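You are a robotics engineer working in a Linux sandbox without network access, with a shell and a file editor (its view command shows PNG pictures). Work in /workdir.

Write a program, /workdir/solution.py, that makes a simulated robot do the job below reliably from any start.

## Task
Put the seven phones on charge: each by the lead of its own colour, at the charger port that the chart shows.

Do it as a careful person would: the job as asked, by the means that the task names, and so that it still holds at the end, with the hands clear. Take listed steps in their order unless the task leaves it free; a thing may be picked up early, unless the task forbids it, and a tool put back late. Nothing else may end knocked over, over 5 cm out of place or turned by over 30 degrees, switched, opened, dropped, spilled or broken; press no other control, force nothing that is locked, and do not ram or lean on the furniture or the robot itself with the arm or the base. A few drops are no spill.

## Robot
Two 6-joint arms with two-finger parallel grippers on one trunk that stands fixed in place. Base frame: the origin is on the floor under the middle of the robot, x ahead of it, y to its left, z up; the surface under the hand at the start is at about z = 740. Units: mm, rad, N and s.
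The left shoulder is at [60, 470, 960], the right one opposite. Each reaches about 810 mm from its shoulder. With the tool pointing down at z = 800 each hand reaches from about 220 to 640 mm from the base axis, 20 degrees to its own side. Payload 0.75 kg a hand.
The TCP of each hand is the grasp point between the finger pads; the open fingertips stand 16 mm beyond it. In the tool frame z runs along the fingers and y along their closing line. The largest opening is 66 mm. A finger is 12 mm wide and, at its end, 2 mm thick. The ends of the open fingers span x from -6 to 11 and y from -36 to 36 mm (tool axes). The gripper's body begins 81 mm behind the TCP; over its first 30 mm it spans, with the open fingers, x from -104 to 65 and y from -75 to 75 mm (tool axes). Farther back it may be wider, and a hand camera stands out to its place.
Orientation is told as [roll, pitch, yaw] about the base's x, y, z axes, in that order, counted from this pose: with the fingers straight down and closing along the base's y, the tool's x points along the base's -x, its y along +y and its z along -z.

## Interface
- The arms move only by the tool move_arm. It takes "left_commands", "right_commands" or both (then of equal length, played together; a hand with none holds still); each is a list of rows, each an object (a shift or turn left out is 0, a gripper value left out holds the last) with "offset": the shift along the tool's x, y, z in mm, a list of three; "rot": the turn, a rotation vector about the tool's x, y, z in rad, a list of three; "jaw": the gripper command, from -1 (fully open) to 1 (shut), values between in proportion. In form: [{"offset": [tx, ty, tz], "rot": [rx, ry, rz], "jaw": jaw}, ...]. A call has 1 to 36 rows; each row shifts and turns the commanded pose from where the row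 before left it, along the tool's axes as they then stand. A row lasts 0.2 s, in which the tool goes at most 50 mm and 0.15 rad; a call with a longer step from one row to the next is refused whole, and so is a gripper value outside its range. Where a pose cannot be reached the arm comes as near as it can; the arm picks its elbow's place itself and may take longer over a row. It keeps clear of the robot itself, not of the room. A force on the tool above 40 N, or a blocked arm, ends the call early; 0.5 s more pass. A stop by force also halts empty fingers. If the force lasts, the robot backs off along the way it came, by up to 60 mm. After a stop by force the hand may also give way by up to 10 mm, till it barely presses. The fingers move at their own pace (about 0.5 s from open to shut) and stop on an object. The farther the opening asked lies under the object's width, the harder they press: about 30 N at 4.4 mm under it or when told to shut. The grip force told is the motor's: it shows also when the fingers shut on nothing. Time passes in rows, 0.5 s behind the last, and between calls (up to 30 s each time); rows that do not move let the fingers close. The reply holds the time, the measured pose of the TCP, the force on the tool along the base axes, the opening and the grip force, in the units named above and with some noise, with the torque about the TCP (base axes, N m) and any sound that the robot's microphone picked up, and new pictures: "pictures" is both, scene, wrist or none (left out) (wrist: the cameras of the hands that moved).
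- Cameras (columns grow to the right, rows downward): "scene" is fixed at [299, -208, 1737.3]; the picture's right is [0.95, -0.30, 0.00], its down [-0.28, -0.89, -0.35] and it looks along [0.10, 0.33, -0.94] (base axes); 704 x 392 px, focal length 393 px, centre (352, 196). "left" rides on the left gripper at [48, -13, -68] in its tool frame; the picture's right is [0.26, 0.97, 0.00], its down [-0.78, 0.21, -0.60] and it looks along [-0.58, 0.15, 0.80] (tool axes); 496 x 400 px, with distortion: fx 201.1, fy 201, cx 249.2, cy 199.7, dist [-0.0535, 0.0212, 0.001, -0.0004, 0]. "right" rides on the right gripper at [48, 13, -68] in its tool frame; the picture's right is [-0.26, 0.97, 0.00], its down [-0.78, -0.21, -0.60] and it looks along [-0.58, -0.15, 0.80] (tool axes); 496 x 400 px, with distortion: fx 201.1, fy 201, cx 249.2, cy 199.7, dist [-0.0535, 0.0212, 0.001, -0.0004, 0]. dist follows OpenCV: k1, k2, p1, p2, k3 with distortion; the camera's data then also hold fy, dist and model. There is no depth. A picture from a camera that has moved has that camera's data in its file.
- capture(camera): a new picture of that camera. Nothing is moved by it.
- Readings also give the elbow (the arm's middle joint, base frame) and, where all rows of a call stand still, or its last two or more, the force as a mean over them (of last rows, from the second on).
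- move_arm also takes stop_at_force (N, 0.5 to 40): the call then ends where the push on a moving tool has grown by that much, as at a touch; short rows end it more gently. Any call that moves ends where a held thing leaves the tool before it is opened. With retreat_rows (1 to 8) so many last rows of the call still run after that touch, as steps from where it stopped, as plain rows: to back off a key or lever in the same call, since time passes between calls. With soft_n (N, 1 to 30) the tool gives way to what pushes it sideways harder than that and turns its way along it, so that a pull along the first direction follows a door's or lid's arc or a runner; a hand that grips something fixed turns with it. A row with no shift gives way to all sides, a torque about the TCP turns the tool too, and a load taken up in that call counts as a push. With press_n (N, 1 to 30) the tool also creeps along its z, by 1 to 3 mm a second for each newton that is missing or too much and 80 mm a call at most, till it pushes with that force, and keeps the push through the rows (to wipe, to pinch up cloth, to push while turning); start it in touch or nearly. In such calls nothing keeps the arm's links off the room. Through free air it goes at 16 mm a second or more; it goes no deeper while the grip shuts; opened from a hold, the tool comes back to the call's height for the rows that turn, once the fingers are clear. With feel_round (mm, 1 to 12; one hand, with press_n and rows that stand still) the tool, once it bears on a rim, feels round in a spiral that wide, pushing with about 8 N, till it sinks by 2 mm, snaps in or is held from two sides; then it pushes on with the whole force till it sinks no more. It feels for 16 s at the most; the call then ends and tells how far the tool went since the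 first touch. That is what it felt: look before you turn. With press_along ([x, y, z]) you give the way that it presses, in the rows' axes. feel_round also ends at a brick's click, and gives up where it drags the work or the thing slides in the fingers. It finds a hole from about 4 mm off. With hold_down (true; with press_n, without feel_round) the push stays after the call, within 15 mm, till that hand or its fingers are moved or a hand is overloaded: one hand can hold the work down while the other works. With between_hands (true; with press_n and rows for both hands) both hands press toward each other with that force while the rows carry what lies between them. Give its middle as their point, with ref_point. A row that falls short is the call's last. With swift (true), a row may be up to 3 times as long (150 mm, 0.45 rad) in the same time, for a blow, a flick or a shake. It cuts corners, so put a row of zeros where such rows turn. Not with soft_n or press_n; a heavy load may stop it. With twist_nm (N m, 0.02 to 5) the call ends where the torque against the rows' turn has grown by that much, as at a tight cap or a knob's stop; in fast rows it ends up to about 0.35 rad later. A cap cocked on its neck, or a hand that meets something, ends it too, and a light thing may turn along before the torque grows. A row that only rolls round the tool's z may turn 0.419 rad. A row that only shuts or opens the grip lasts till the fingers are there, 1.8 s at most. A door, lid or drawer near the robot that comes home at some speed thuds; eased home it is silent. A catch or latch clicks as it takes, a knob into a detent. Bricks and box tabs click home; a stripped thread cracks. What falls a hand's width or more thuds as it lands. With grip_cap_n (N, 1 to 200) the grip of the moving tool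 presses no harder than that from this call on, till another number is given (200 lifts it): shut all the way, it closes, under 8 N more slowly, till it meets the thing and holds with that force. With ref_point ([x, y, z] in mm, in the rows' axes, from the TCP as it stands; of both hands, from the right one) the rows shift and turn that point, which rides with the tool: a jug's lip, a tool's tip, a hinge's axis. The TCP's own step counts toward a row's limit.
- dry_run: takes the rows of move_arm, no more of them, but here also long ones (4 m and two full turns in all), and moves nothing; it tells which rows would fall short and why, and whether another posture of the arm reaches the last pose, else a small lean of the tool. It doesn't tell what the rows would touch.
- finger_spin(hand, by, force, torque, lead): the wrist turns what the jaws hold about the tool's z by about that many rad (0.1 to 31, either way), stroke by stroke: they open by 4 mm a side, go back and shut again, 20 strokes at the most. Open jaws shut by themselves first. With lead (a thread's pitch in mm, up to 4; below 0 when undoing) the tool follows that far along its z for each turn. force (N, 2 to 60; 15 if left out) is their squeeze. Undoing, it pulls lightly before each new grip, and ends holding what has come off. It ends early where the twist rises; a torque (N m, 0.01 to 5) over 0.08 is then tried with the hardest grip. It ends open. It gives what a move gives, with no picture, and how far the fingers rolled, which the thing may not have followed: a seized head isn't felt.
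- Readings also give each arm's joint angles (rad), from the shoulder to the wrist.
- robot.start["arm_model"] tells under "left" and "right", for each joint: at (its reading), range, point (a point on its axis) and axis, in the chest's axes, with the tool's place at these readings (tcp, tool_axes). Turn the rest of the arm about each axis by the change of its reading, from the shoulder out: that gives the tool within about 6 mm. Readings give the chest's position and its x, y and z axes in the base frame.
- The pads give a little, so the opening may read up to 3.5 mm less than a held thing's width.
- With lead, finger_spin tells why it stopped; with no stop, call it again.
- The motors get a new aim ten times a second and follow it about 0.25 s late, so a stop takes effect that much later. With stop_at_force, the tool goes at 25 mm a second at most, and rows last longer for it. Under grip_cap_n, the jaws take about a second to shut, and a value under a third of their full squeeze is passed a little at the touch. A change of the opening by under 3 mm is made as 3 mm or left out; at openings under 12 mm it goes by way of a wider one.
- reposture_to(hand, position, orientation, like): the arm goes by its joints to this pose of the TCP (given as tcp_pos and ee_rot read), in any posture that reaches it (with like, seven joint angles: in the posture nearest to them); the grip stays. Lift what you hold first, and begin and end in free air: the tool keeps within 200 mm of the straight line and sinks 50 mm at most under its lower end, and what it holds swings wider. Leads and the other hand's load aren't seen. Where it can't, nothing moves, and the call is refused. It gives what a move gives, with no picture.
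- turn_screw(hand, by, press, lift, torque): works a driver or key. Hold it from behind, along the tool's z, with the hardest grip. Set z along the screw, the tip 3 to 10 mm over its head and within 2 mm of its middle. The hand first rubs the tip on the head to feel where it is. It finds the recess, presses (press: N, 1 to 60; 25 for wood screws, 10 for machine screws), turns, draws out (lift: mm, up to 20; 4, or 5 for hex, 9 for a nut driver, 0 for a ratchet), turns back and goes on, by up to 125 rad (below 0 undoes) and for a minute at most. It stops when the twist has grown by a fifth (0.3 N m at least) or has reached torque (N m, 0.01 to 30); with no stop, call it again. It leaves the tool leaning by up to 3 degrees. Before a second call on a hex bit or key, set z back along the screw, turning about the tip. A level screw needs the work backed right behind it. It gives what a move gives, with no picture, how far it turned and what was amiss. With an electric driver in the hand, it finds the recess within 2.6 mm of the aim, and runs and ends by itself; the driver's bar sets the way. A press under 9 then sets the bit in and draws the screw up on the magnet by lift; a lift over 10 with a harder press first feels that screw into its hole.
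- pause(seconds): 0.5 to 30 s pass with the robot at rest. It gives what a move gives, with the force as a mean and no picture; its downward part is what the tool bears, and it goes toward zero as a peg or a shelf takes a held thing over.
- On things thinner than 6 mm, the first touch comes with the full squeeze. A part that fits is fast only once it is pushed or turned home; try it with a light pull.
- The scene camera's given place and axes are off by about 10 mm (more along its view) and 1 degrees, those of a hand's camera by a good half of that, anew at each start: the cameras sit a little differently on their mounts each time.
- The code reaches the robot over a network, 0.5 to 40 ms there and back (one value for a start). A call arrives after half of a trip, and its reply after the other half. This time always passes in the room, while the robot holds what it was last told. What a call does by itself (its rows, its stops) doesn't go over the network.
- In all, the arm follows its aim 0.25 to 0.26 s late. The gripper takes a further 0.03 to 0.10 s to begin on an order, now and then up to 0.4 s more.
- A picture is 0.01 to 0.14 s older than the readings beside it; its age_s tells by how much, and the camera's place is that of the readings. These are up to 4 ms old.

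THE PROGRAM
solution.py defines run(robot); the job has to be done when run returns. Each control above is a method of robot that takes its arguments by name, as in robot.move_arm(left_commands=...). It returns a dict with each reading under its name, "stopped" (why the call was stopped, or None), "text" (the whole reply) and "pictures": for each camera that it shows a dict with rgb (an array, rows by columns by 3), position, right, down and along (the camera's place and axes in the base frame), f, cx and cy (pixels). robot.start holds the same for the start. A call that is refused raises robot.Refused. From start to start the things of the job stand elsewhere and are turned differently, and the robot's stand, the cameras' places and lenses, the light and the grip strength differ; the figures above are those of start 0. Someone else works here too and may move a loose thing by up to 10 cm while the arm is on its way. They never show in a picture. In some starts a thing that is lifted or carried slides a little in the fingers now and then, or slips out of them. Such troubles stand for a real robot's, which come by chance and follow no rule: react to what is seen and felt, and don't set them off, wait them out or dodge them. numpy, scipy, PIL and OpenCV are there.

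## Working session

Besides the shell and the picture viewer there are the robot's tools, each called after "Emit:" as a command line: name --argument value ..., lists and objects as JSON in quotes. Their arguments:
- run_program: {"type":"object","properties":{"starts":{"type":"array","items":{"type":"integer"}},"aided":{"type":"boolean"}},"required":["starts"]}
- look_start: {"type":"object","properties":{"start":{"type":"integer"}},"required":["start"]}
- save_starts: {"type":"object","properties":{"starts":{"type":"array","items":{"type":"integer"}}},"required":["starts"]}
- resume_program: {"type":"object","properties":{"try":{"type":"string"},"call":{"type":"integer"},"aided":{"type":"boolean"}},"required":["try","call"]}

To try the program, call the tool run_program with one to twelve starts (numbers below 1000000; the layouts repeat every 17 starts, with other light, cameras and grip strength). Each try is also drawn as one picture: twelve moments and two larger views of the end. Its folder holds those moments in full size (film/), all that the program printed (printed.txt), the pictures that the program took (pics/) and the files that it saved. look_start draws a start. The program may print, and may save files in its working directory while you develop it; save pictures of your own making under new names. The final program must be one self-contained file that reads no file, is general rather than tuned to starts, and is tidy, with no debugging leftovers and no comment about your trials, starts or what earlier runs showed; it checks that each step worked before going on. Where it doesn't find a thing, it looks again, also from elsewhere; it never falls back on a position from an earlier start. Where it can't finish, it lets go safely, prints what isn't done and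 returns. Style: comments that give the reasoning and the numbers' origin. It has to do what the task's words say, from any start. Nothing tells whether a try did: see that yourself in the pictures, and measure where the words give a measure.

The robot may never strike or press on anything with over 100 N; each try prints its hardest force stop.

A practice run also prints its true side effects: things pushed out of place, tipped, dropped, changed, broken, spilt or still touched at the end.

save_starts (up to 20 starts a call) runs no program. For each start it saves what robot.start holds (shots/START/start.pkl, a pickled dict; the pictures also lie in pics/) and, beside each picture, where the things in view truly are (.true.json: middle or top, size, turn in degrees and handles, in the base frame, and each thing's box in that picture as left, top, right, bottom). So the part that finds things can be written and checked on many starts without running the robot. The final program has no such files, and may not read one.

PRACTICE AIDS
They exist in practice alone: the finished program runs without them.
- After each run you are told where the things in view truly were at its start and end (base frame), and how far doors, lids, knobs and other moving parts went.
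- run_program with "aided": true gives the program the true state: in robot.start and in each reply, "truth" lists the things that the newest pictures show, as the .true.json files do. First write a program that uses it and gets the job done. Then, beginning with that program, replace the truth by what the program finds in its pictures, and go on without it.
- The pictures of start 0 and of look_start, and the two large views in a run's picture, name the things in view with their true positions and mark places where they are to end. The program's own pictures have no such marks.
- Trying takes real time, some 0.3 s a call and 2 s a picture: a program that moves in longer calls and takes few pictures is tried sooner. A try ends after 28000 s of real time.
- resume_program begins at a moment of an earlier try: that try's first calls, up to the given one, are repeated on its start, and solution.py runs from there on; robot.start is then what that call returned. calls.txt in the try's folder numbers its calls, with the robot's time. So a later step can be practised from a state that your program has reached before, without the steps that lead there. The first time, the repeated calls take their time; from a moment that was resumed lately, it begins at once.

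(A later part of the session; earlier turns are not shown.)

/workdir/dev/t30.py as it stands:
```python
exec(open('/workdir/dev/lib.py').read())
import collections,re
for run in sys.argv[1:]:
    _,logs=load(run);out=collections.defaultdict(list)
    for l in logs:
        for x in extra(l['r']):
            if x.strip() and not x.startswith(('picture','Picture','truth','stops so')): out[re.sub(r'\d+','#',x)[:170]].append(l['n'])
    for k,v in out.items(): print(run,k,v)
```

```bash
cd /workdir
for r in 1 2 3 4 5 6 8 12 13 14 15 16; do f=runs/024_start$r/notes.txt; echo "$r: rooms $(grep -c '===== room' $f) hemmed-drags $(grep -c '  drag' $f) missed $(grep -c MISSED $f) unseat $(grep -c UNSEAT $f) trouble $(grep -c TROUBLE $f) $(python dev/t30.py 024_$r | grep -i 'pop' | cut -c1-100)"; done; grep sitting runs/024_start16/notes.txt | cut -c1-170;  grep sitting runs/024_start4/notes.txt | tail -16| cut -c1-170
```

```text
1: rooms 4 hemmed-drags 0 missed 4 unseat 0 trouble 1 
2: rooms 3 hemmed-drags 0 missed 0 unseat 0 trouble 1 
3: rooms 1 hemmed-drags 0 missed 0 unseat 0 trouble 0 
4: rooms 6 hemmed-drags 5 missed 3 unseat 1 trouble 3 024_4 heard: pop [350]
5: rooms 6 hemmed-drags 3 missed 1 unseat 1 trouble 2 024_5 heard: pop [817]
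6: rooms 3 hemmed-drags 4 missed 0 unseat 0 trouble 1 
8: rooms 6 hemmed-drags 1 missed 0 unseat 0 trouble 0 
12: rooms 4 hemmed-drags 3 missed 4 unseat 0 trouble 0 
13: rooms 7 hemmed-drags 5 missed 1 unseat 0 trouble 2 
14: rooms 1 hemmed-drags 2 missed 1 unseat 0 trouble 0 
15: rooms 4 hemmed-drags 9 missed 0 unseat 1 trouble 7 024_15 heard: pop [382]
16: rooms 3 hemmed-drags 3 missed 0 unseat 0 trouble 0 
#667   sitting orange narrow 1.00 [ 0.1  -0.18 -0.42 -0.59  0.51 -2.08] None
#668   sitting purple narrow 0.96 [-1.38  0.07  0.56  0.12  0.56  1.22] None
#669   sitting purple wide 0.66 [-0.87 -0.09 -0.15  0.42  3.42 -0.33] None
#670   sitting orange wide 0.91 [-0.66 -0.22  0.03  0.83 -0.51  3.99] None
#671   sitting blue narrow 0.94 [-2.5   0.19  0.43  0.28 -0.83 -0.2 ] ([550.0, 6.0, 794.0] -91.00 95)
#673   sitting green wide 0.90 [-0.79  0.01 -0.07  2.55  0.23 -2.19] ([500.0, 44.0, 760.0] -92.00 91)
#674   sitting blue wide 0.67 [-0.59 -0.05  0.52 -0.91  1.59  0.6 ] ([500.0, 90.0, 760.0] -90.00 90)
#675   sitting yellow narrow 1.00 [-1.86  0.05  0.72 -0.06  2.05  1.83] ([550.0, 90.0, 795.0] -88.00 91)
#676   sitting yellow wide 0.96 [-0.43 -0.26 -0.12 -0.38 -0.4   0.28] ([500.0, 136.0, 760.0] -90.00 90)
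#677   sitting green narrow 0.74 [-1.62  0.25  0.76  0.2   2.94  1.33] ([550.0, 174.0, 795.0] -89.00 92)
#678   sitting red wide 0.89 [-1.44 -0.21  0.04 -0.08  1.5  -5.64] ([500.0, 183.0, 760.0] -94.00 91)
#679   sitting white wide 0.94 [-1.06 -0.13  0.29  0.36  2.2  -0.89] ([500.0, 228.0, 760.0] -91.00 91)
#680   sitting white narrow 0.87 [-0.42 -0.11  0.11  0.41  0.99 -0.06] ([550.0, 258.0, 795.0] -90.00 90)
#681   sitting red narrow 0.57 [-4.64  0.07 -0.68 -0.39 -2.57  0.11] ([547.0, 342.0, 790.0] -90.00 111)
#682   sitting red narrow 0.49 [-2.67  0.65  0.35 -0.43  0.17 -4.34] ([547.0, 342.0, 790.0] -90.00 111)
#683   sitting red narrow 0.51 [-4.65 -0.66 -0.5   2.11 -3.03  3.12] ([547.0, 342.0, 790.0] -90.00 111)
#1027   sitting orange narrow 1.00 [-0.56  0.21  0.35 -0.01  2.07  0.26] None
#1028   sitting purple narrow 0.93 [-1.01  0.04  0.43 -0.03  2.78  1.68] None
#1029   sitting purple wide 0.95 [-0.94 -0.16  0.18 -0.05  1.14 -2.11] None
#1031   sitting orange wide 0.91 [-1.3  -0.3   0.11  0.91  0.57  4.6 ] None
#1032   sitting blue narrow 0.97 [-1.14 -0.09  0.58  0.14  1.34 -0.73] ([550.0, 56.0, 795.0] -91.00 90)
#1033   sitting green wide 0.71 [-0.36  0.16  0.65 -0.68  1.52 -1.  ] ([500.0, 94.0, 760.0] -92.00 91)
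#1034   sitting blue wide 0.85 [-0.16 -0.22  0.05  0.1  -0.4  -0.31] ([500.0, 140.0, 760.0] -90.00 91)
#1035   sitting blue wide 0.63 [-0.35  0.02  0.57 -1.92  0.01  1.06] ([500.0, 140.0, 760.0] -90.00 91)
#1036   sitting yellow narrow 0.94 [-1.05 -0.04  0.6   0.15  2.81 -0.25] ([550.0, 140.0, 795.0] -90.00 91)
#1037   sitting yellow wide 0.85 [-1.   -0.23  0.05  0.67 -1.81  0.73] ([500.0, 186.0, 760.0] -89.00 90)
#1038   sitting green narrow 0.51 [-2.35 -0.63  0.42 -1.41  2.   14.  ] ([549.0, 221.0, 795.0] -75.00 93)
#1039   sitting green narrow 0.94 [-2.15 -0.55  0.14 -0.67 -0.84 13.41] ([549.0, 221.0, 795.0] -75.00 93)
#1040   sitting red wide 0.71 [-1.48 -0.27  0.29  0.14  0.96 -4.47] ([500.0, 233.0, 760.0] -93.00 90)
#1041   sitting white wide 1.00 [-0.89 -0.01 -0.25 -0.07  1.72 -0.61] ([500.0, 278.0, 760.0] -91.00 91)
#1042   sitting white narrow 0.85 [-0.72  0.14 -0.04  0.12 -0.12 -0.53] ([550.0, 308.0, 795.0] -91.00 93)
#1043   sitting red narrow 0.98 [-0.57 -0.15 -0.13  0.21 -0.17  0.98] ([550.0, 392.0, 795.0] -89.00 90)
```

View /workdir/runs/024_start16/film.png

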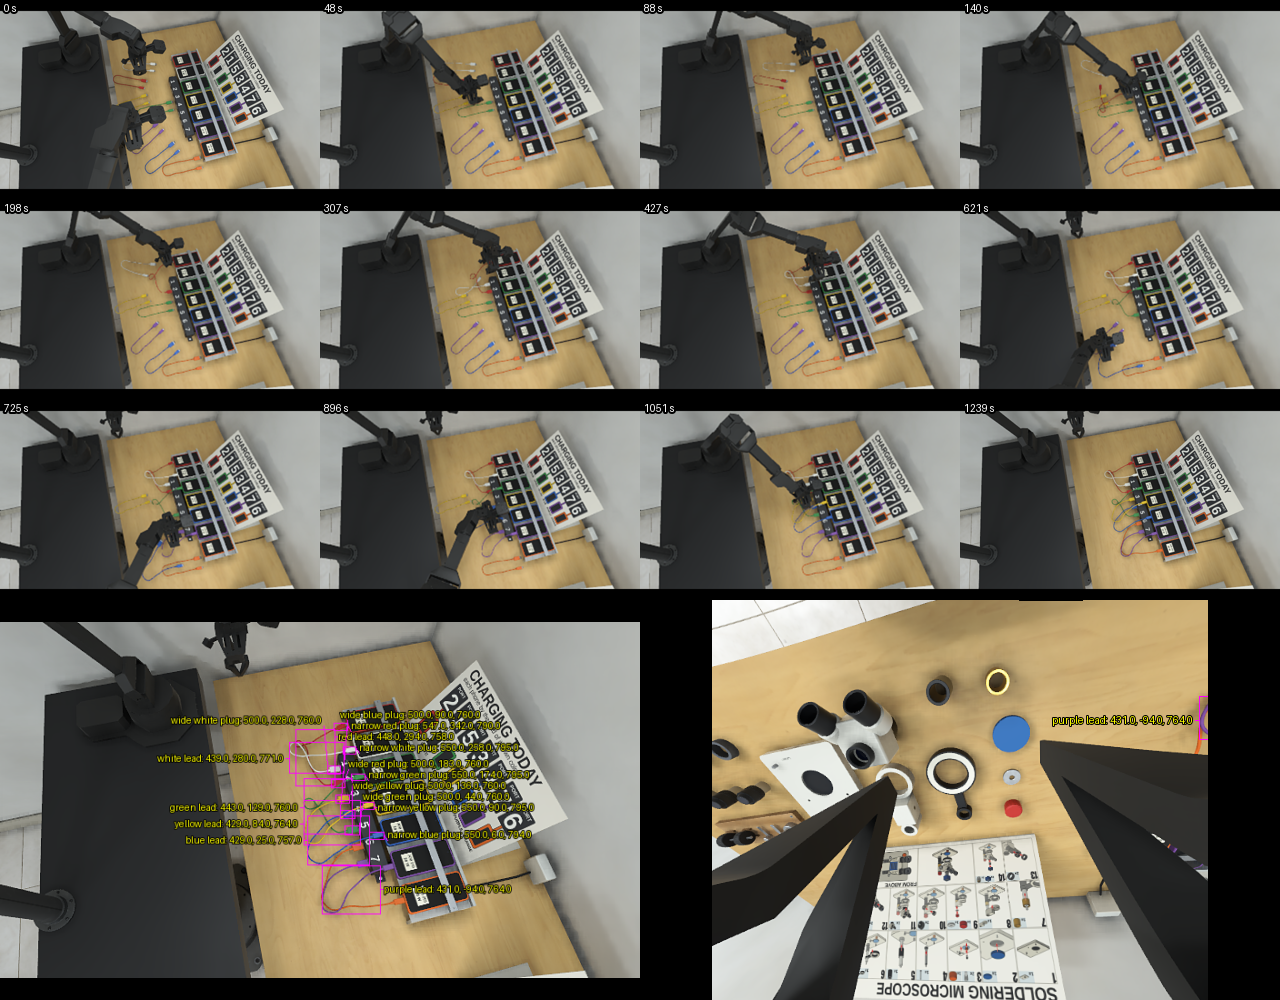

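```bash
cd /workdir && wc -l src/*.py && cat src/f_job.py
```

```text
  208 src/a_geom.py
  165 src/b_station.py
   52 src/c_hand.py
  235 src/c_plugs.py
   49 src/c_tags.py
  278 src/d_arm.py
  180 src/e_hold.py
  680 src/f_job.py
   22 src/g_run.py
 1869 total


# ---------------------------------------------------------------- the job

# With more lean than 40 degrees the hand's camera would come within 15 mm of the table.
LEANS = np.arange(-10, 41, 5) * DEG
BACKS = (15, 12, 18, 21)  # where to grip a plug's body, in mm behind the shoulder
# Seen from 230 mm above, these spots cover all the table in front of the station.
SURVEY = [np.array([x, y, 0.0]) for x, y in ((-50, 330), (-180, 330), (-180, 110), (-50, 110),
                                             (-50, -110), (-180, -110), (-180, -330), (-50, -330))]
TABLE = np.moveaxis(np.mgrid[-300:80:2, -500:500:2, 3:4][..., 0], 0, -1).astype(float)  # cells of the map
COMPASS = np.stack([np.cos(np.arange(24) * 15 * DEG), np.sin(np.arange(24) * 15 * DEG), np.zeros(24)], -1)


def cells(points):
    return (points[..., 1::-1] - TABLE[0, 0, 1::-1]) / 2


def ends_of(colour):
    return [End(colour, WIDE), End(colour, NARROW)]


def middle_of(end, pose):
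    return pose(-end.plug.length / 2 * X)


def under(cover, pose, behind, ahead, near, far):
    """What a map holds, at every millimetre, in two strips on either side of a plug's axis."""
    strip = np.mgrid[behind:ahead, near:far, 0:1].reshape(3, -1).T
    return sample(cover, cells(Pose(turn(pose.heading * Z), pose.p)(np.r_[strip, strip * [1, -1, 1]])))


class Job:
    def __init__(self, robot):
        self.arms = [Arm(robot, "left"), Arm(robot, "right")]
        self.parked = set()
        self.hold = None
        self.chart, self.phones = [], []  # votes
        self.mouths = {}  # end: the mouth that it belongs in
        self.seen = {}  # end: its pose when it was last seen
        self.doubted = []  # (end, place) where a closer look did not bear a sighting out
        self.seated = set()  # ends heard to latch
        self.popped = Counter()  # end: how often it was taken to be the one that was heard to come out
        self.unlatched = set()  # ends that came out, but may still stick in their mouths
        self.drags = Counter()  # end: how often it was dragged since it was last lifted
        self.lost = set()  # ends that cannot be seen, or not be taken where they lie
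        self.current = None  # the lead whose turn it is
        # A map of each lead: 1 where it lies, 0 where it does not, 0.1 where nothing was seen.
        self.leads = {colour: np.full(TABLE.shape[:2], 0.1, np.float32) for colour in COLOURS}
        self.chance = np.random.default_rng(0)

    # ---- taking turns

    def park(self, arm):
        if arm not in self.parked:
            arm.swing(arm.chain.posture(aim([300, 450 * arm.sign, 1000], 0)))
            self.parked.add(arm)

    def use(self, arm):
        """Both hands work over the same strip of table, so the idle one waits beside its shoulder."""
        self.park(self.arms[arm.side == "left"])
        self.parked.discard(arm)
        return arm

    # ---- getting to know the hands and the station

    def find_mount(self, arm):
        """The black fingers show best against bare table, wide open and half shut."""
        x, y = (400, 400) if arm.side == "left" else (370, -150)
        for dx, dy, dz in ((0, 0, 0), (-30, -60, 20), (0, 50, 40), (-50, 0, 60)):
            arm.swing(arm.chain.posture(aim([x + dx, y + dy, 850 + dz], -20 * DEG)), opening=66, look=True)
            shots = [(arm.picture(), arm.opening)]
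            arm.grip(34, look=True)
            mount = fit_mount(arm.side, shots + [(arm.picture(), arm.opening)])
            note('mount', arm.side, mount and mount.minus(nominal_mount(arm.side)) * SC)  #dev
            if mount:
                arm.mount = mount
                return
        raise Trouble(f"the {arm.side} camera does not make out its fingers")

    def find_station(self, arm):
        y = 150 if arm.side == "left" else 0
        for x, dy, z, lean in ((420, 0, 910, 42), (400, 50, 890, 35), (400, -30, 930, 30), (370, 90, 900, 42)):
            arm.swing(arm.chain.posture(aim([x, y + dy * arm.sign, z], lean * DEG)), opening=66, look=True)
            picture = arm.picture()
            if arm.locate(picture, afresh=True):
                return self.read_labels(arm, picture)
            note('NO LOCK', arm.side)  #dev
        raise Trouble(f"the {arm.side} camera does not find the charger")

    def read_labels(self, arm, picture):
        self.chart += chart_votes(picture, arm.camera)
        self.phones += phone_votes(picture, arm.camera)

    def look_at_station(self, arm, hand):
        if arm.ease(hand) > 0:
            self.use(arm).travel(hand, opening=66, look=True)
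            picture = arm.picture()
            c = arm.hand  #dev
            if fit := arm.locate(picture):
                self.read_labels(arm, picture)
            note('  cal', fit and (fit.share, len(fit.seated), arm.hand.minus(c) * SC))  #dev

    def calibrate(self, arm):
        """The joints read degrees wrong; views of the station from several postures tell by how much."""
        self.find_mount(self.use(arm))
        self.find_station(arm)
        y = 75 if arm.side == "left" else -130
        for x, dy, z, lean, heading in ((-60, 0, 140, 35, 0), (-30, 50, 115, 20, 0), (-80, 80, 100, 15, -20),
                                        (-80, -40, 90, 35, 15), (-70, 0, 70, 35, 0)):
            self.look_at_station(arm, aim([x, y + dy * arm.sign, z], lean * DEG, heading * arm.sign * DEG))
        arm.rise()
        note(arm.state * np.r_[1, 1, 1, [57.3] * 7, SC, SC])  #dev

    def read_chart(self):
        """Gives each plug its mouth, looking again from further places while anything is in doubt."""
        for y in (0, 120, -120, 220, -220, 60, -60, 170, -170):
            ports, slots = settle(self.chart), settle(self.phones)
            note('chart', ports, slots, len(self.chart), len(self.phones))  #dev
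            if ports and slots:
                for colour in COLOURS:
                    self.mouths[End(colour, WIDE)] = port_place(ports[colour])
                    self.mouths[End(colour, NARROW)] = socket_place(slots[colour])
                return
            self.look_at_station(self.arms[y < -50], aim([-50, y, 140], 25 * DEG))
        raise Trouble("the chart or the phones' colours cannot be read")

    # ---- finding plugs

    def overlook(self, spot, height):
        """A picture from above this spot, by the hand that gets there with least ado."""
        def view(arm, slant):
            # With the fingers 8 degrees back from the line of sight, they hide nothing near the spot.
            hand = aim([0, 0, 0], (slant - 8) * DEG)
            hand = hand.shifted(spot + height * (turn(-slant * DEG * Y) @ Z) - hand(arm.mount.p))
            hand = hand.shifted(max(ROAM_Z - hand(FINGERTIP)[:, 2].min(), 0) * Z)
            return min(arm.ease(hand), 8) - 3 * (arm in self.parked) - slant / 8, arm, hand

        _, arm, hand = max((view(arm, slant) for arm in self.arms for slant in (0, 10, 20, 30, 40)), key=lambda v: v[0])
        self.use(arm).travel(hand, opening=66, look=True)
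        picture = arm.picture()
        arm.locate(picture)
        uv, shown = table_view(picture, arm.camera, TABLE, steep=0.6)
        for colour, cover in self.leads.items():
            cover[shown] = sample(lead_likeness(picture, colour), uv[shown]) > 0
        return arm, picture

    def sightings(self, arm, picture, colour, around, level=0.0):
        """Loose plugs of this colour."""
        plugged = [arm.camera.inv()(body_corners(end.plug, 3.0) + self.mouths[end])
                   for end in self.seated if end.colour == colour]
        kinds = [plug for plug in (WIDE, NARROW) if End(colour, plug) not in self.seated]
        return spot_plugs(picture, arm.camera, colour, kinds, around, level, picture.cover(plugged))

    def survey(self):
        """Maps the leads and finds the loose plugs."""
        best = {}
        for spot in SURVEY:
            arm, picture = self.overlook(spot, 230)
            mosaic(arm, picture, spot is SURVEY[0], spot is SURVEY[-1])  #dev
            for colour in filter(self.loose, COLOURS):
                for one in self.sightings(arm, picture, colour, spot):
                    end = End(colour, one.plug)
                    if one.score > best.get(end, 0):
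                        best[end], self.seen[end] = one.score, one.pose
        for end in sorted(self.mouths.keys() - self.seen.keys() - self.lost):
            self.attempt(self.find, end)
        for end in best: note('  seen', end.colour, end.plug.name, best[end], self.seen[end].p, self.seen[end].heading / DEG)  #dev

    def sitting(self, end):
        """How far the plug stands out of its mouth, and its pose if that can be made out."""
        mouth, prior, out = self.mouths[end], spread(4, 1, 0.7, 2 * DEG, 3 * DEG, 4 * DEG), np.inf
        for aside in (0, 35, -35):
            arm, picture = self.overlook((mouth - 20 * X + aside * Y) * [1, 1, 0], mouth[2] + 120)
            fit = max((fit_plug(picture, arm.camera, *end, Pose(p=mouth - gap * X), prior) for gap in (0.5, 5)),
                      key=lambda f: f.share)
            snap(picture, arm.camera, end.plug, fit.pose)  #dev
            note('  sitting', end.colour, end.plug.name, fit.share, fit.pose.minus(Pose(p=mouth)) * SC, tru(arm.reply, f'{end.plug.name} {end.colour} plug'))  #dev
            if fit.share > 0.6 and shows(picture, arm.camera, *end, fit.pose):
                return mouth[0] - fit.pose.p[0], fit.pose
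            if shows(picture, arm.camera, *end, Pose(p=mouth)):
                out = 2.5  # halfway between latched and not
        return out, None

    def unseat(self, end):
        note('UNSEAT', end.colour, end.plug.name)  #dev
        self.seated.remove(end)
        self.unlatched.add(end)

    def audit(self):
        """Finds out which plugs it was that were heard to pop out."""
        missing = max(len(self.seated) - sum(arm.snaps - arm.pops for arm in self.arms), 0)
        hand = min(self.arms, key=lambda arm: arm in self.parked).hand.p
        outs = {}
        # Latched, a body stands 0.6 mm off the face, else at least 4 mm; a slanting view may add 2 mm.
        for end in sorted(self.seated, key=lambda end: (end.colour != self.current, abs(self.mouths[end] - hand)[1])):
            if sum(out > 3.2 for out in outs.values()) < missing:
                outs[end] = self.sitting(end)[0] - 0.7 * self.popped[end]
        for end in sorted(outs, key=outs.get, reverse=True)[:missing]:
            self.popped[end] += 1
            self.unseat(end)

    def review(self):
        """A last look at every mouth, in case a plug has left one unheard."""
        for end in sorted(self.seated, key=lambda end: self.mouths[end][1]):
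            if self.sitting(end)[0] > 4:
                self.unseat(end)

    def find(self, end):
        """Looks where the plug last was, then before its lead's port, then all over the table."""
        port = self.mouths[End(end.colour, WIDE)]
        last = middle_of(end, self.seen.get(end, Pose(p=port - 70 * X))) * [1, 1, 0]
        spots = [(last, 170), ((port - 70 * X) * [1, 1, 0], 200)]
        spots += [(spot, 230) for spot in sorted(SURVEY, key=lambda spot: np.linalg.norm(spot - last))]
        best, found = -np.inf, None
        for spot, height in spots:
            # No two looks are quite alike, so that one unlucky sheen or overlap does not come back.
            arm, picture = self.overlook(spot + np.r_[self.chance.uniform(-15, 15, 2), 0], height)
            sightings = self.sightings(arm, picture, end.colour, spot)
            for one in sightings or self.sightings(arm, picture, end.colour, spot, CHARGER_TOP):
                doubts = sum(who == end and np.linalg.norm(place - one.middle) < 15 for who, place in self.doubted)
                score = one.score - 0.15 * doubts - 0.3 * (one.plug is not end.plug)
                note('  find', spot, one.plug.name, one.score, score, one.pose.p, one.pose.heading / DEG)  #dev
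                snap(picture, arm.camera, one.plug, one.pose)  #dev
                if score > best:
                    best, found = score, one.pose
            if best > 0.72:
                break
        if found is None:
            self.lost.add(end)
            raise Trouble("the plug is not to be seen")
        self.lost.discard(end)
        self.seen[end] = found
        # Only a view from straight above tells which cords lie over the plug and which beside it.
        if np.linalg.norm((middle_of(end, found) - spot)[:2]) > 35:
            self.overlook(middle_of(end, found) * [1, 1, 0], 170)
        return found

    def follow_cord(self, end, pose):
        """The cord's way from this plug on or, with no pose, from where the cord last shows."""
        def traced_from(plug, pose):
            return trace_cord(picture, arm.camera, end.colour, pose(-(plug.length + SLEEVE) * X),
                              pose.heading + np.arange(160, 201, 10) * DEG)

        if pose:
            arm, picture = self.overlook(np.maximum(pose(-110 * X) * [1, 1, 0], [-190, -400, 0]), 200)
            way = traced_from(end.plug, pose)[:30]
            traced(picture, arm.camera, way)  #dev
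            self.overlook(middle_of(end, pose) * [1, 1, 0], 170)
            return way
        lying = TABLE[self.leads[end.colour] > 0.5]
        if not len(lying):
            raise Trouble("its cord is not to be seen")
        arm, picture = self.overlook(np.r_[self.chance.uniform(-170, -130), np.median(lying[:, 1]), 0], 240)
        other, = set(ends_of(end.colour)) - {end}
        way = traced_from(other.plug, self.seen[other]) if other in self.seen else []
        if len(way) < 25:
            way = trace_cord(picture, arm.camera, end.colour, self.chance.choice(lying), np.arange(0, 360, 10) * DEG)
        traced(picture, arm.camera, way)  #dev
        # A grip in the half next to the lost end leaves slack toward the other one.
        return way[:len(way) // 2:-1]

    # ---- choosing how to take them

    @property
    def columns(self):
        """What stands firm: charger, rack, and the seated plugs with their sleeves."""
        columns = [(0, CHARGER_DEPTH, -CHARGER_HALF, CHARGER_HALF, CHARGER_TOP),
                   (RACK_X, 220, -RACK_HALF, RACK_HALF, PHONE_TOP)]
        for end in self.seated:
            (x, y, z), plug = self.mouths[end], end.plug
            columns.append((x - plug.length - SLEEVE, x, y - plug.width / 2, y + plug.width / 2, z + plug.height / 2))
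        return columns

    def foreign(self, end, pose=None, way=()):
        """A map of all but this plug and its cord's way: 1 for leads that are plugged in, 0.5 for the others."""
        own = np.zeros(TABLE.shape[:2], np.uint8)
        if len(way):
            cv2.polylines(own, [cells(way).round().astype(np.int32)], False, 1, 5)
< truncated lines 291-418 >
...ote('  lay', hold.lie, height, roll)  #dev
        hold.lay_down(place, height, roll)
        self.seen[hold.end] = place
        self.let_go()

    def shift(self, end, pose):
        """Lays a plug that is in the way, turned away or on the other hand's side where it can be taken."""
        options = sorted(self.grips(end.plug, pose, self.foreign(end, pose)), key=lambda o: o[1] - min(o[0], 14))
        for _, _, grip in options[:12]:
            if place := self.free_place(end, grip, pose.p):
                # Cords may have moved since that part of the table was last seen.
                self.overlook(place.p * [1, 1, 0], 200)
                place = self.free_place(end, grip, pose.p) or place
                note('  shift', grip.arm.side, grip.lean / DEG, grip.back)  #dev
                self.pick(end, pose, grip)
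                self.drags[end] = 0
                return self.put_down(place)
        self.drag(end, pose)

    def drag_options(self, end, pose, way):
        """(cost, plug or bare cord, where to take it, where to leave it, grip, where the plug then lies)"""
        foreign = self.foreign(end, pose, way)
        at_fingers, at_plug = cv2.blur(foreign, (11, 11)), cv2.blur(foreign, (17, 23))
        lies = middle_of(end, pose) if pose else way[0]
        holds = [(end.plug, pose, 0.0)] if pose else []
        for k in range(2, len(way) - 2, 2):
            along = way[k + 2] - way[k - 2]
            heading = np.arctan(along[1] / (along[0] or 1e-9))
            holds.append((BARE, Pose(turn(heading * Z), way[k]), np.linalg.norm(way[0] - lies) + 5 * k))
        lengths = np.repeat([40, 60, 85, 115], 13)
        steps, parts = lengths[:, None] * np.tile(COMPASS[6:19], (4, 1)), np.linspace(0, 1, 30)[:, None]
        for plug, start, trailing in holds:
            spot = start(-plug.length / 2 * X)
            # The plug follows like a trailer, once the slack is taken up.
            pulled = np.linalg.norm(spot + steps - lies, axis=1) - trailing
            ends_up = lies + unit(spot + steps - lies) * pulled[:, None]
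            # A cord that the fingers meet is pushed for all the rest of their way.
            ploughed = (sample(at_fingers, cells(spot + parts[..., None] * steps)) * (1 - parts)).mean(0) * lengths ** 2
            costs = (ploughed / 40 + 60 * sample(at_plug, cells(ends_up)) + 2 * self.snared(end, ends_up)
                     + (lengths + trailing) / 60 + 2 * (plug is BARE) + 30 * (pulled < (30 if pose else 55)))
            for ease, drawback, grip in self.grips(plug, start, foreign):
                for k in np.argsort(costs)[:15]:
                    goal = Pose(p=(spot + steps[k] + plug.length / 2 * X) * [1, 1, 0] + plug.height / 2 * Z)
                    yield costs[k] + drawback - min(ease, 8) / 2, plug, start, goal, grip, ends_up[k]

    def drag(self, end, pose=None):
        """Slides a plug into the open, by its body or its cord; what is not lifted hooks nothing."""
        self.lost.discard(end)
        self.drags[end] += 1
        options = sorted(self.drag_options(end, pose, self.follow_cord(end, pose)), key=lambda option: option[0])
        for cost, plug, start, goal, grip, ends_up in options[:300]:
            arm, hand = grip.arm, hand_at(plug, goal, grip)
            if arm.ease(hand) > 0 and clearance(hand(hand_points(plug.width + 2 * GAP)), self.columns) > 2:
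                break
        else:
            raise Trouble("neither it nor its cord lies where a hand can take it")
        note('  drag', cost, plug.name, start.p, start.heading / DEG, goal.p, ends_up, arm.side, grip.lean / DEG, grip.back)  #dev
        if plug is BARE:
            self.use(arm).travel(hand_at(plug, start, grip).shifted(ROAM_Z * Z), opening=plug.width + 2 * GAP)
            arm.go(hand_at(plug, start, grip).shifted(16 * Z))
            self.grasp(End(end.colour, BARE), start, grip)
        else:
            self.pick(end, start, grip)
        arm.nudge(6 * Z)
        # The joints' friction reads as up to 15 N; much more than that means that something is snagged.
        arm.go(hand.shifted(5 * Z), pace=5, stop_at_force=25)
        self.seen[end] = Pose(p=ends_up + end.plug.length / 2 * X)
        self.let_go()

    def detour(self, end):
        """A phone's cord hangs across the port below it and curves toward its own; go round the other side."""
        for colour, plug in self.seated:
            phone, port = (self.mouths[End(colour, kind)][1] for kind in (NARROW, WIDE))
            if plug is NARROW and end.plug is WIDE and abs(phone - self.mouths[end][1]) < 20:
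                # Half a plug, a finger and half a cord make 12 mm; as much again is to spare.
                return phone + np.copysign(24, phone - port) - self.mouths[end][1]
        return 0.0

    def connect(self, end):
        """One go at getting the plug home, or at least to a better place."""
        pose = self.sitting(end)[1] if end in self.unlatched else None
        self.unlatched.discard(end)
        if not pose:
            pose = self.find(end)
            if self.drags[end] < 2 and self.hemmed(end, pose):
                return self.drag(end, pose)
        grip = self.direct_grip(end, pose)
        if grip is None:
            return self.shift(end, pose)
        self.pick(end, pose, grip)
        self.drags[end] = 0
        self.hold.check()
        self.hold.lift(self.columns)
        self.hold.check()
        self.seen[end] = Pose(p=self.mouths[end] - 40 * X)
        self.hold.insert(self.mouths[end], self.detour(end))
        self.let_go()

    def recover(self):
        """Lays down what is held, rather than dropping it, and takes the hand out of the way."""
        hold = self.hold
        try:
            if hold and not hold.home and hold.arm.opening > 0.5 and (hold.tip[2] > 14 or hold.askew):
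                if place := self.free_place(hold.end, hold.grip, hold.tip):
                    self.put_down(place)
        except Trouble as trouble:
            print(f"While laying the plug down, {trouble}.")
        try:
            if self.hold:
                self.let_go()
            for arm in set(self.arms) - self.parked:
                arm.rise()
        except Trouble as trouble:
            print(f"While drawing back, {trouble}.")

    # ---- choosing what comes next

    def loose(self, colour):
        return [end for end in ends_of(colour) if end not in self.seated]

    def course(self, colour):
        """Along the station: where this lead's wide and narrow plug lie, and where they go."""
        goals = [self.mouths[end][1] for end in ends_of(colour)]
        return [self.seen[end].p[1] if end in self.seen else goal for end, goal in zip(ends_of(colour), goals)] + goals

    def sequence(self, colour):
        """The order of a lead's two ends."""
        wide, narrow, port, phone = self.course(colour)
        # Where the ends have to swap sides the wide one goes first, or its cord would press the phone's
        # cord against the ports. Otherwise the first is the one that leaves the other farther aside.
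        if (wide - narrow) * (port - phone) < 0 or (port - narrow - wide + phone) * (port - phone) > 0:
            return ends_of(colour)
        return ends_of(colour)[::-1]

    def snare(self, colour, end, places):
        """From 0 to 1: how surely a lead, once plugged in, covers a plug whose middle lies at these places."""
        wide, narrow, port, phone = self.course(colour)
        if end.colour == colour:
            first = self.sequence(colour)[0]
            return (end != first) * np.clip((42 - abs(places[..., 1] - self.mouths[first][1])) / 15, 0, 1)
        # The springy cord settles in a loop 145 mm long, or in a curl at 115 mm where its ends have
        # swapped sides. Either ends in a bend of 30 mm radius that leans toward the phone's side.
        reach = 115 if (wide - narrow) * (port - phone) < 0 else 145
        bend = port + np.copysign(65, phone - port) + (phone - port) / 4
        hull = np.array([[50, port, 0], [-55, port, 0], [50, phone, 0], [30 - reach, bend, 0]]) @ COMPASS.T
        outside = (places @ COMPASS.T - (hull + [[5], [5], [0], [30]]).max(0)).max(-1)
        return np.clip((35 - outside) / 20, 0, 1)

    def trailed(self, end, places):
        """Where a plug's middle gets to when its lead's other end is plugged in."""
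        first = self.sequence(end.colour)[0]
        if end == first or first in self.seated:
            return places
        # The cord's spring pushes it up to the charger, unless it lies well to one side.
        drawn = abs(places[..., 1:2] - self.mouths[first][1]) < 75
        return places + drawn * np.maximum(-38 - places[..., :1], 0) * X

    def snared(self, end, places):
        """The same for all leads; those whose turn is yet to come may well come after this plug's."""
        total, trailed = 0, self.trailed(end, places)
        for colour in COLOURS:
            sure = len(self.loose(colour)) < 2 or colour in (self.current, end.colour)
            weight = 1 if sure else 0.2 * (end.colour != self.current)
            total += weight * np.maximum(self.snare(colour, end, places), 0.6 * self.snare(colour, end, trailed))
        return total

    def covering(self, colour, end):
        """From 0 to 1: how near to this plug the other lead crosses or touches the plug's own."""
        if min(abs(y - self.seen[end].p[1]) for y in self.course(colour)[:2]) > 150:
            return 0.0  # too far off; what shows of its colour here is a blend of others
        zone = np.mgrid[-140:6:2, -14:15:2, 0:1].T
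        near = np.clip((zone[..., 0] + 140) / 100, 0, 1)
        found = sample(self.leads[colour], cells(self.seen[end](zone))) > 0.5
        return np.sort(near * found, None)[-8:].mean()

    def hindrance(self, first, later):
        """How much trouble it makes to plug in one lead while another still lies on the table."""
        wide, narrow, port, phone = self.course(first)
        cost = 0.3 * (abs(phone - self.course(later)[2]) < 20)  # its cord would hang over the other's port
        for end in self.seen.keys() - self.seated:
            middle = middle_of(end, self.seen[end])
            if end.colour == first:
                cost += 3 * self.covering(later, end)  # lifting it would throw the other lead about
            elif end.colour == later:
                swept = (middle[1] - (wide + narrow) / 2) * (middle[1] - (port + phone) / 2) < 0
                snared = max(self.snare(first, end, place) for place in (middle, self.trailed(end, middle)))
                cost += 1.5 * snared + 0.35 * swept
        return cost

    def first_of(self, colours):
        """The first lead of the order in which these get least in each other's way."""
        cost = {pair: self.hindrance(*pair) for pair in permutations(colours, 2)}
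        order = min(permutations(colours), key=lambda order: sum(cost[pair] for pair in combinations(order, 2)))
        note('order', *order, sum(cost[pair] for pair in combinations(order, 2)), [(a[0] + b[0], round(float(cost[a, b]), 1)) for a, b in combinations(order, 2) if cost[a, b] > 0.5])  #dev
        return order[0]

    def in_the_way(self, end):
        """Whether a loose plug would be covered once the current lead, or its first end, is plugged in."""
        middle = middle_of(end, self.seen[end])
        if end.colour != self.current:
            return self.snare(self.current, end, middle) > 0.5
        if len(self.loose(end.colour)) < 2 or end == self.sequence(end.colour)[0]:
            return False
        plugged = [colour for colour in COLOURS if colour == end.colour or len(self.loose(colour)) < 2]
        trailed = self.trailed(end, middle)
        return max(self.snare(colour, end, trailed) - (colour != end.colour) * self.snare(colour, end, middle)
                   for colour in plugged) > 0.5

    def clear(self, end):
        pose = self.find(end)
        if self.in_the_way(end):
            (self.drag if self.hemmed(end, pose) else self.shift)(end, pose)

    def make_room(self):
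        """Moves plugs that are in the way: the outer ones first, and the lead's own last."""
        middle = np.mean(self.course(self.current)[2:])
        for end in sorted(self.seen.keys() - self.seated - self.unlatched,
                          key=lambda end: (end.colour == self.current, -abs(self.seen[end].p[1] - middle))):
            for _ in range(2):
                if self.in_the_way(end):
                    save_job(self); note('===== room', end.colour, end.plug.name)  #dev
                    self.attempt(self.clear, end)
                    overview(self, self.seen[end].p[1], 'room ' + end.colour + ' ' + end.plug.name)  #dev

    def attempt(self, action, *ends):
        """Does one thing, and tidies up if it goes wrong. Returns whether it went well."""
        try:
            action(*ends)
            return True
        except Trouble as trouble:
            note('TROUBLE', trouble)  #dev
            print("".join(f"The {plug.name} {colour} plug: " for colour, plug in ends) + f"{trouble}.")
            self.recover()
            return False

    def plug_in(self, colour):
        """Both ends go in one after the other, before other leads can bury the second."""
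        self.current = colour
        self.make_room()
        for end in self.sequence(colour):
            mishaps = 0
            for _ in range(7):
                self.attempt(self.audit)
                if end in self.seated or CALL[0] > CAP: break  #dev
                #final if end in self.seated:
                #final     break
                if mishaps > 1 or mishaps and end in self.lost:
                    save_job(self); note('===== tug', end.colour, end.plug.name)  #dev
                    mishaps = 0
                    self.attempt(self.drag, end)
                else:
                    save_job(self); note('=====', end.colour, end.plug.name, time.process_time())  #dev
                    mishaps += not self.attempt(self.connect, end)
            overview(self, self.mouths[end][1] * .5, end.colour + ' ' + end.plug.name)  #dev

    def prepare(self):
        for arm in self.arms[::-1]:
            self.calibrate(arm)
        self.read_chart()

    def work(self):
        failures = Counter()
        # Seven turns do it if all goes well; the rest are for plugs that come out again.
        for _ in range(24):
            save_job(self); note('===== survey', time.process_time())  #dev
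            self.attempt(self.audit)
            self.attempt(self.survey if any(map(self.loose, COLOURS)) else self.review)
            waiting = [colour for colour in COLOURS if self.loose(colour) and failures[colour] < 3]
            if not waiting:
                return
            if CALL[0] > CAP: return  #dev
            colour = self.first_of([c for c in waiting if failures[c] == min(failures[c] for c in waiting)])
            self.plug_in(colour)
            failures[colour] += bool(self.loose(colour))
```

```bash
cd /workdir && cat src/e_hold.py
```

```text
# ---------------------------------------------------------------- one plug in one hand

FINGERTIP = np.array([[-0.4, 0, 16], [9.3, 0, 16]])  # its front and rear corner, tool frame
CARRY_Z = 78.0  # just clear of the phones: the higher a plug goes, the more it tugs at other leads
ROAM_Z = 85.0  # for empty fingertips: over the phones and the cords that hang from them
GAP = 5.5  # from finger to plug before the grip: twice the hand's error, yet little room for a cord

End = namedtuple("End", "colour plug")
# The fingers lean forward by `lean` and meet the lead `back` mm behind the plug's shoulder.
Grip = namedtuple("Grip", "arm lean back")


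def hand_at(plug, pose, grip):
    """The hand that grips a plug in this pose, with the fingertips as low as its underside."""
    hand = aim([0, 0, 0], grip.lean, pose.heading)
    tips, spot = hand(FINGERTIP), pose(-grip.back * X)
    under = pose(-min(grip.back, plug.length) * X)[2] - plug.height / 2
    # Heights from one picture are up to 3 mm off, so a plug that seems so near a top lies on it.
    top = CHARGER_TOP if spot[0] > 0 and under > CHARGER_TOP - 5 else 0
    return hand.shifted(np.r_[spot[:2] - tips.mean(0)[:2], max(under - 3, top) - tips[:, 2].min()])


def hand_points(opening):
    """Points on the outside of the fingers, the camera and the gripper's body (tool frame)."""
    up = np.arange(0, 84, 4.0)[:, None]
    finger = np.vstack([[x, opening / 2 + 2.1, 16] + up * [slope, 0.44, -1]
                        for x, slope in ((-0.4, -0.37), (4.5, -0.08), (9.3, 0.2))])
    return np.vstack([finger, finger * [1, -1, 1], np.mgrid[35:66:10, -36:37:12, -56:-55].reshape(3, -1).T,
                      np.mgrid[-104:66:13, -75:76:15, -81:-80].reshape(3, -1).T])


def clearance(points, columns):
    """How far the points stay from upright columns, each given as its x range, y range and top."""
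    x, y, z = points.T[..., None]
    near, far, right, left, top = np.transpose(columns)
    return np.max([near - x, x - far, right - y, y - left, z - top], 0).min()


class Hold:
    """A plug between the fingers; `inside` is its pose in the hand's frame."""

    def __init__(self, end, grip, inside):
        self.end, self.grip, self.inside = end, grip, inside
        self.arm, self.plug = grip.arm, end.plug
        self.snaps = np.inf  # how many had been heard when this plug came to its mouth

    @property
    def home(self):
        """A plug snaps audibly as it latches; neither its depth nor the force tells that as surely."""
        return self.arm.snaps > self.snaps

    @property
    def lie(self):
        """How the plug lies between the fingers, by their opening; None if that fits no side of it."""
        # The pads give by about half a millimetre. Corner to corner a plug is 2 mm wider than flat;
        # a cord caught beside it, or the other kind of plug, makes a difference of nearly four.
        width = self.arm.opening + 0.6
        if -1.3 < width - self.plug.width < 2.6:
            return "flat" if width < self.plug.width + 1.1 else "on edge"
        return "on its side" if abs(width + 0.5 - self.plug.height) < 1 else None

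    @property
    def askew(self):
        return self.plug is not BARE and self.lie in ("on edge", "on its side")

    @property
    def tip(self):
        return (self.arm.hand @ self.inside)(self.plug.tongue * X)

    def hand_for(self, tip):
        """The hand pose that holds the plug level and straight with its tip at this point."""
        return Pose(p=tip - self.plug.tongue * X) @ self.inside.inv()

    def check(self):
        if self.lie != "flat":
            raise Trouble(f"the fingers are {self.arm.opening} mm apart, which is not the plug's width")

    def lift(self, columns, height=CARRY_Z):
        """Draws the plug back from whatever is over it, and raises it."""
        pose, half = self.arm.hand @ self.inside, self.plug.width / 2
        body = pose(np.mgrid[-self.plug.length:self.plug.tongue:8j, -half:half:3j, 0:1].reshape(3, -1).T)
        back = next((b for b in range(0, 60, 5) if clearance(body - b * X, columns) > 3), 60)
        if back:
            self.arm.nudge(-back * X + Z)
        self.arm.nudge(max(height - pose.p[2], 0) * Z, pace=15)

    def lay_down(self, pose, height, roll):
        hand = hand_at(self.plug, pose, self.grip)
        self.arm.travel(hand.shifted(height * Z))
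        if roll:
            rolled = pose @ Pose(turn(roll * X)) @ pose.inv() @ hand
            rolled = rolled.shifted((5 - rolled(hand_points(self.plug.width + 2 * GAP))[:, 2].min()) * Z)
            hand = rolled if self.arm.ease(rolled) > 0 else hand
        self.arm.go(hand.shifted(10 * Z))
        self.arm.nudge((hand.p[2] + 2 - self.arm.hand.p[2]) * Z)

    def measure(self):
        """Finds the plug between the fingers, and the hand before the station, in the last picture."""
        arm = self.arm
        self.check()
        picture = arm.picture()
        near = finger_mask(picture, arm.mount, arm.opening, [np.sign(arm.mount.p[1])])
        # The fingers leave it free only to slide and pivot in their own plane.
        prior = spread(3, 0.3, 3, 1 * DEG, 5 * DEG, 1 * DEG)
        fit = fit_plug(picture, arm.mount, *self.end, self.inside, prior, hidden=near)
        if fit.share < 0.75:
            slips = [self.inside @ Pose(turn(pitch * DEG * Y), shift * X) for pitch in (-15, 0, 15) for shift in (-4, 4)]
            fit = max([fit] + [fit_plug(picture, arm.mount, *self.end, slip, prior, 8, near) for slip in slips],
                      key=lambda f: f.share)
        note('  measure', fit.share, len(fit.seated), (self.inside.inv() @ fit.pose).minus(Pose()) * SC, arm.opening)  #dev
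        snap(picture, arm.mount, self.plug, fit.pose)  #dev
        if fit.share < 0.6:
            raise Trouble("the plug cannot be made out between the fingers")
        self.inside = fit.pose
        if self.inside.inv()(FINGERTIP)[:, 0].max() > -2:
            raise Trouble("the fingers are too far forward for the plug to go home")
        c = arm.hand  #dev
        fit = arm.locate(picture, covered=picture.cover([(arm.mount.inv() @ self.inside)(body_corners(self.plug, 1))]))
        note('  locate', fit and (fit.share, len(fit.seated), arm.hand.minus(c) * SC))  #dev

    def line_up(self, mouth):
        """Brings the tip up to the mouth, until it touches or is 3 mm in."""
        arm = self.arm
        arm.go(self.hand_for(mouth - 19 * X), pace=10, look=True)
        self.measure()
        # While all joints keep turning one way their friction stays the same, so small
        # corrections are followed; once one reverses, the hand sticks for millimetres.
        for gap in (14, 10, 7, 5, 3.5, 2.5):
            arm.nudge((mouth - gap * X - self.tip) * [1, 0.6, 0.6])
            note('  gap', gap, self.tip - mouth, arm.force)  #dev
        # The force reading is mostly friction, so the touch shows as the hand falling behind.
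        lag = 0.0
        while lag < 2.0 and self.tip[0] < mouth[0] + 3:
            before = self.tip[0]
            arm.nudge(X + (mouth - self.tip) * [0, 0.6, 0.6])
            lag = max(0.0, lag + 1 - (self.tip[0] - before))
            note('  feel', lag, self.tip - mouth, arm.force)  #dev

    def push(self, mouth, jab):
        """Pushes straight in, ever harder, until the plug latches or is seen to miss; then relaxes."""
        arm, touch, free, tongue = self.arm, self.tip, self.arm.command, self.plug.tongue
        force, aside, missed = 0.0, np.zeros(3), False
        while force < 38 and not (self.home or missed):
            # Friction can bring the reading to the robot's 40 N stop before the push is enough.
            # That stop acts a quarter second late, so one larger step still takes effect.
            force += 2 if np.linalg.norm(arm.force) < 33 else jab
            # Pivoting between the pads, the plug would buckle sideways unless the hand is held to its line.
            aside = 0.8 * aside + 0.6 * (touch - self.tip) * [0, 1, 1]
            pushing = free.shifted(arm.in_base(aside + (self.tip - touch) * X))
            try:
                arm.finish(arm.rows_to(pushing.moved(arm.give(self.inside(tongue * X), force * X)), 20, 1))
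            except Trouble:
                missed = True
            note('  push', force, self.tip - mouth, arm.force, self.home, missed)  #dev
            depth = self.tip[0] - mouth[0]
            missed |= abs(self.tip - touch)[1:].max() > 3 or depth > tongue + 4.5 or force >= 18 and depth < 0.5
        arm.finish(arm.rows_to(free.shifted(arm.in_base((self.tip - touch - 2) * X)), 10))
        note('  relaxed', self.tip - mouth, arm.force, self.home)  #dev

    def insert(self, mouth, detour):
        """detour: how far aside to come down, because a cord hangs over the mouth."""
        arm = self.arm
        # Coming down close to the station keeps the cords of other leads behind the plug.
        arm.travel(self.hand_for((mouth - 38 * X + detour * Y) * [1, 1, 0] + CARRY_Z * Z))
        if detour:
            arm.go(self.hand_for(mouth - 30 * X + detour * Y + 5 * Z))
        arm.go(self.hand_for(mouth - 32 * X + (5 if detour else 12) * Z), look=True)
        self.measure()
        self.snaps = arm.snaps
        # The mouth's chamfer catches about a millimetre, so that is the step of the search.
        for k, aside in enumerate((0 * Z, Z, -Z, 2 * Z, 1.2 * Y, -1.2 * Y, -2 * Z)):
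            self.line_up(mouth + aside)
            self.push(mouth + aside, min(8 + 4 * k, 16))
            if self.home:
                return
            note('  MISSED')  #dev
            arm.nudge((mouth[0] - 30 - self.tip[0]) * X)
        raise Trouble("the plug does not go in")
```

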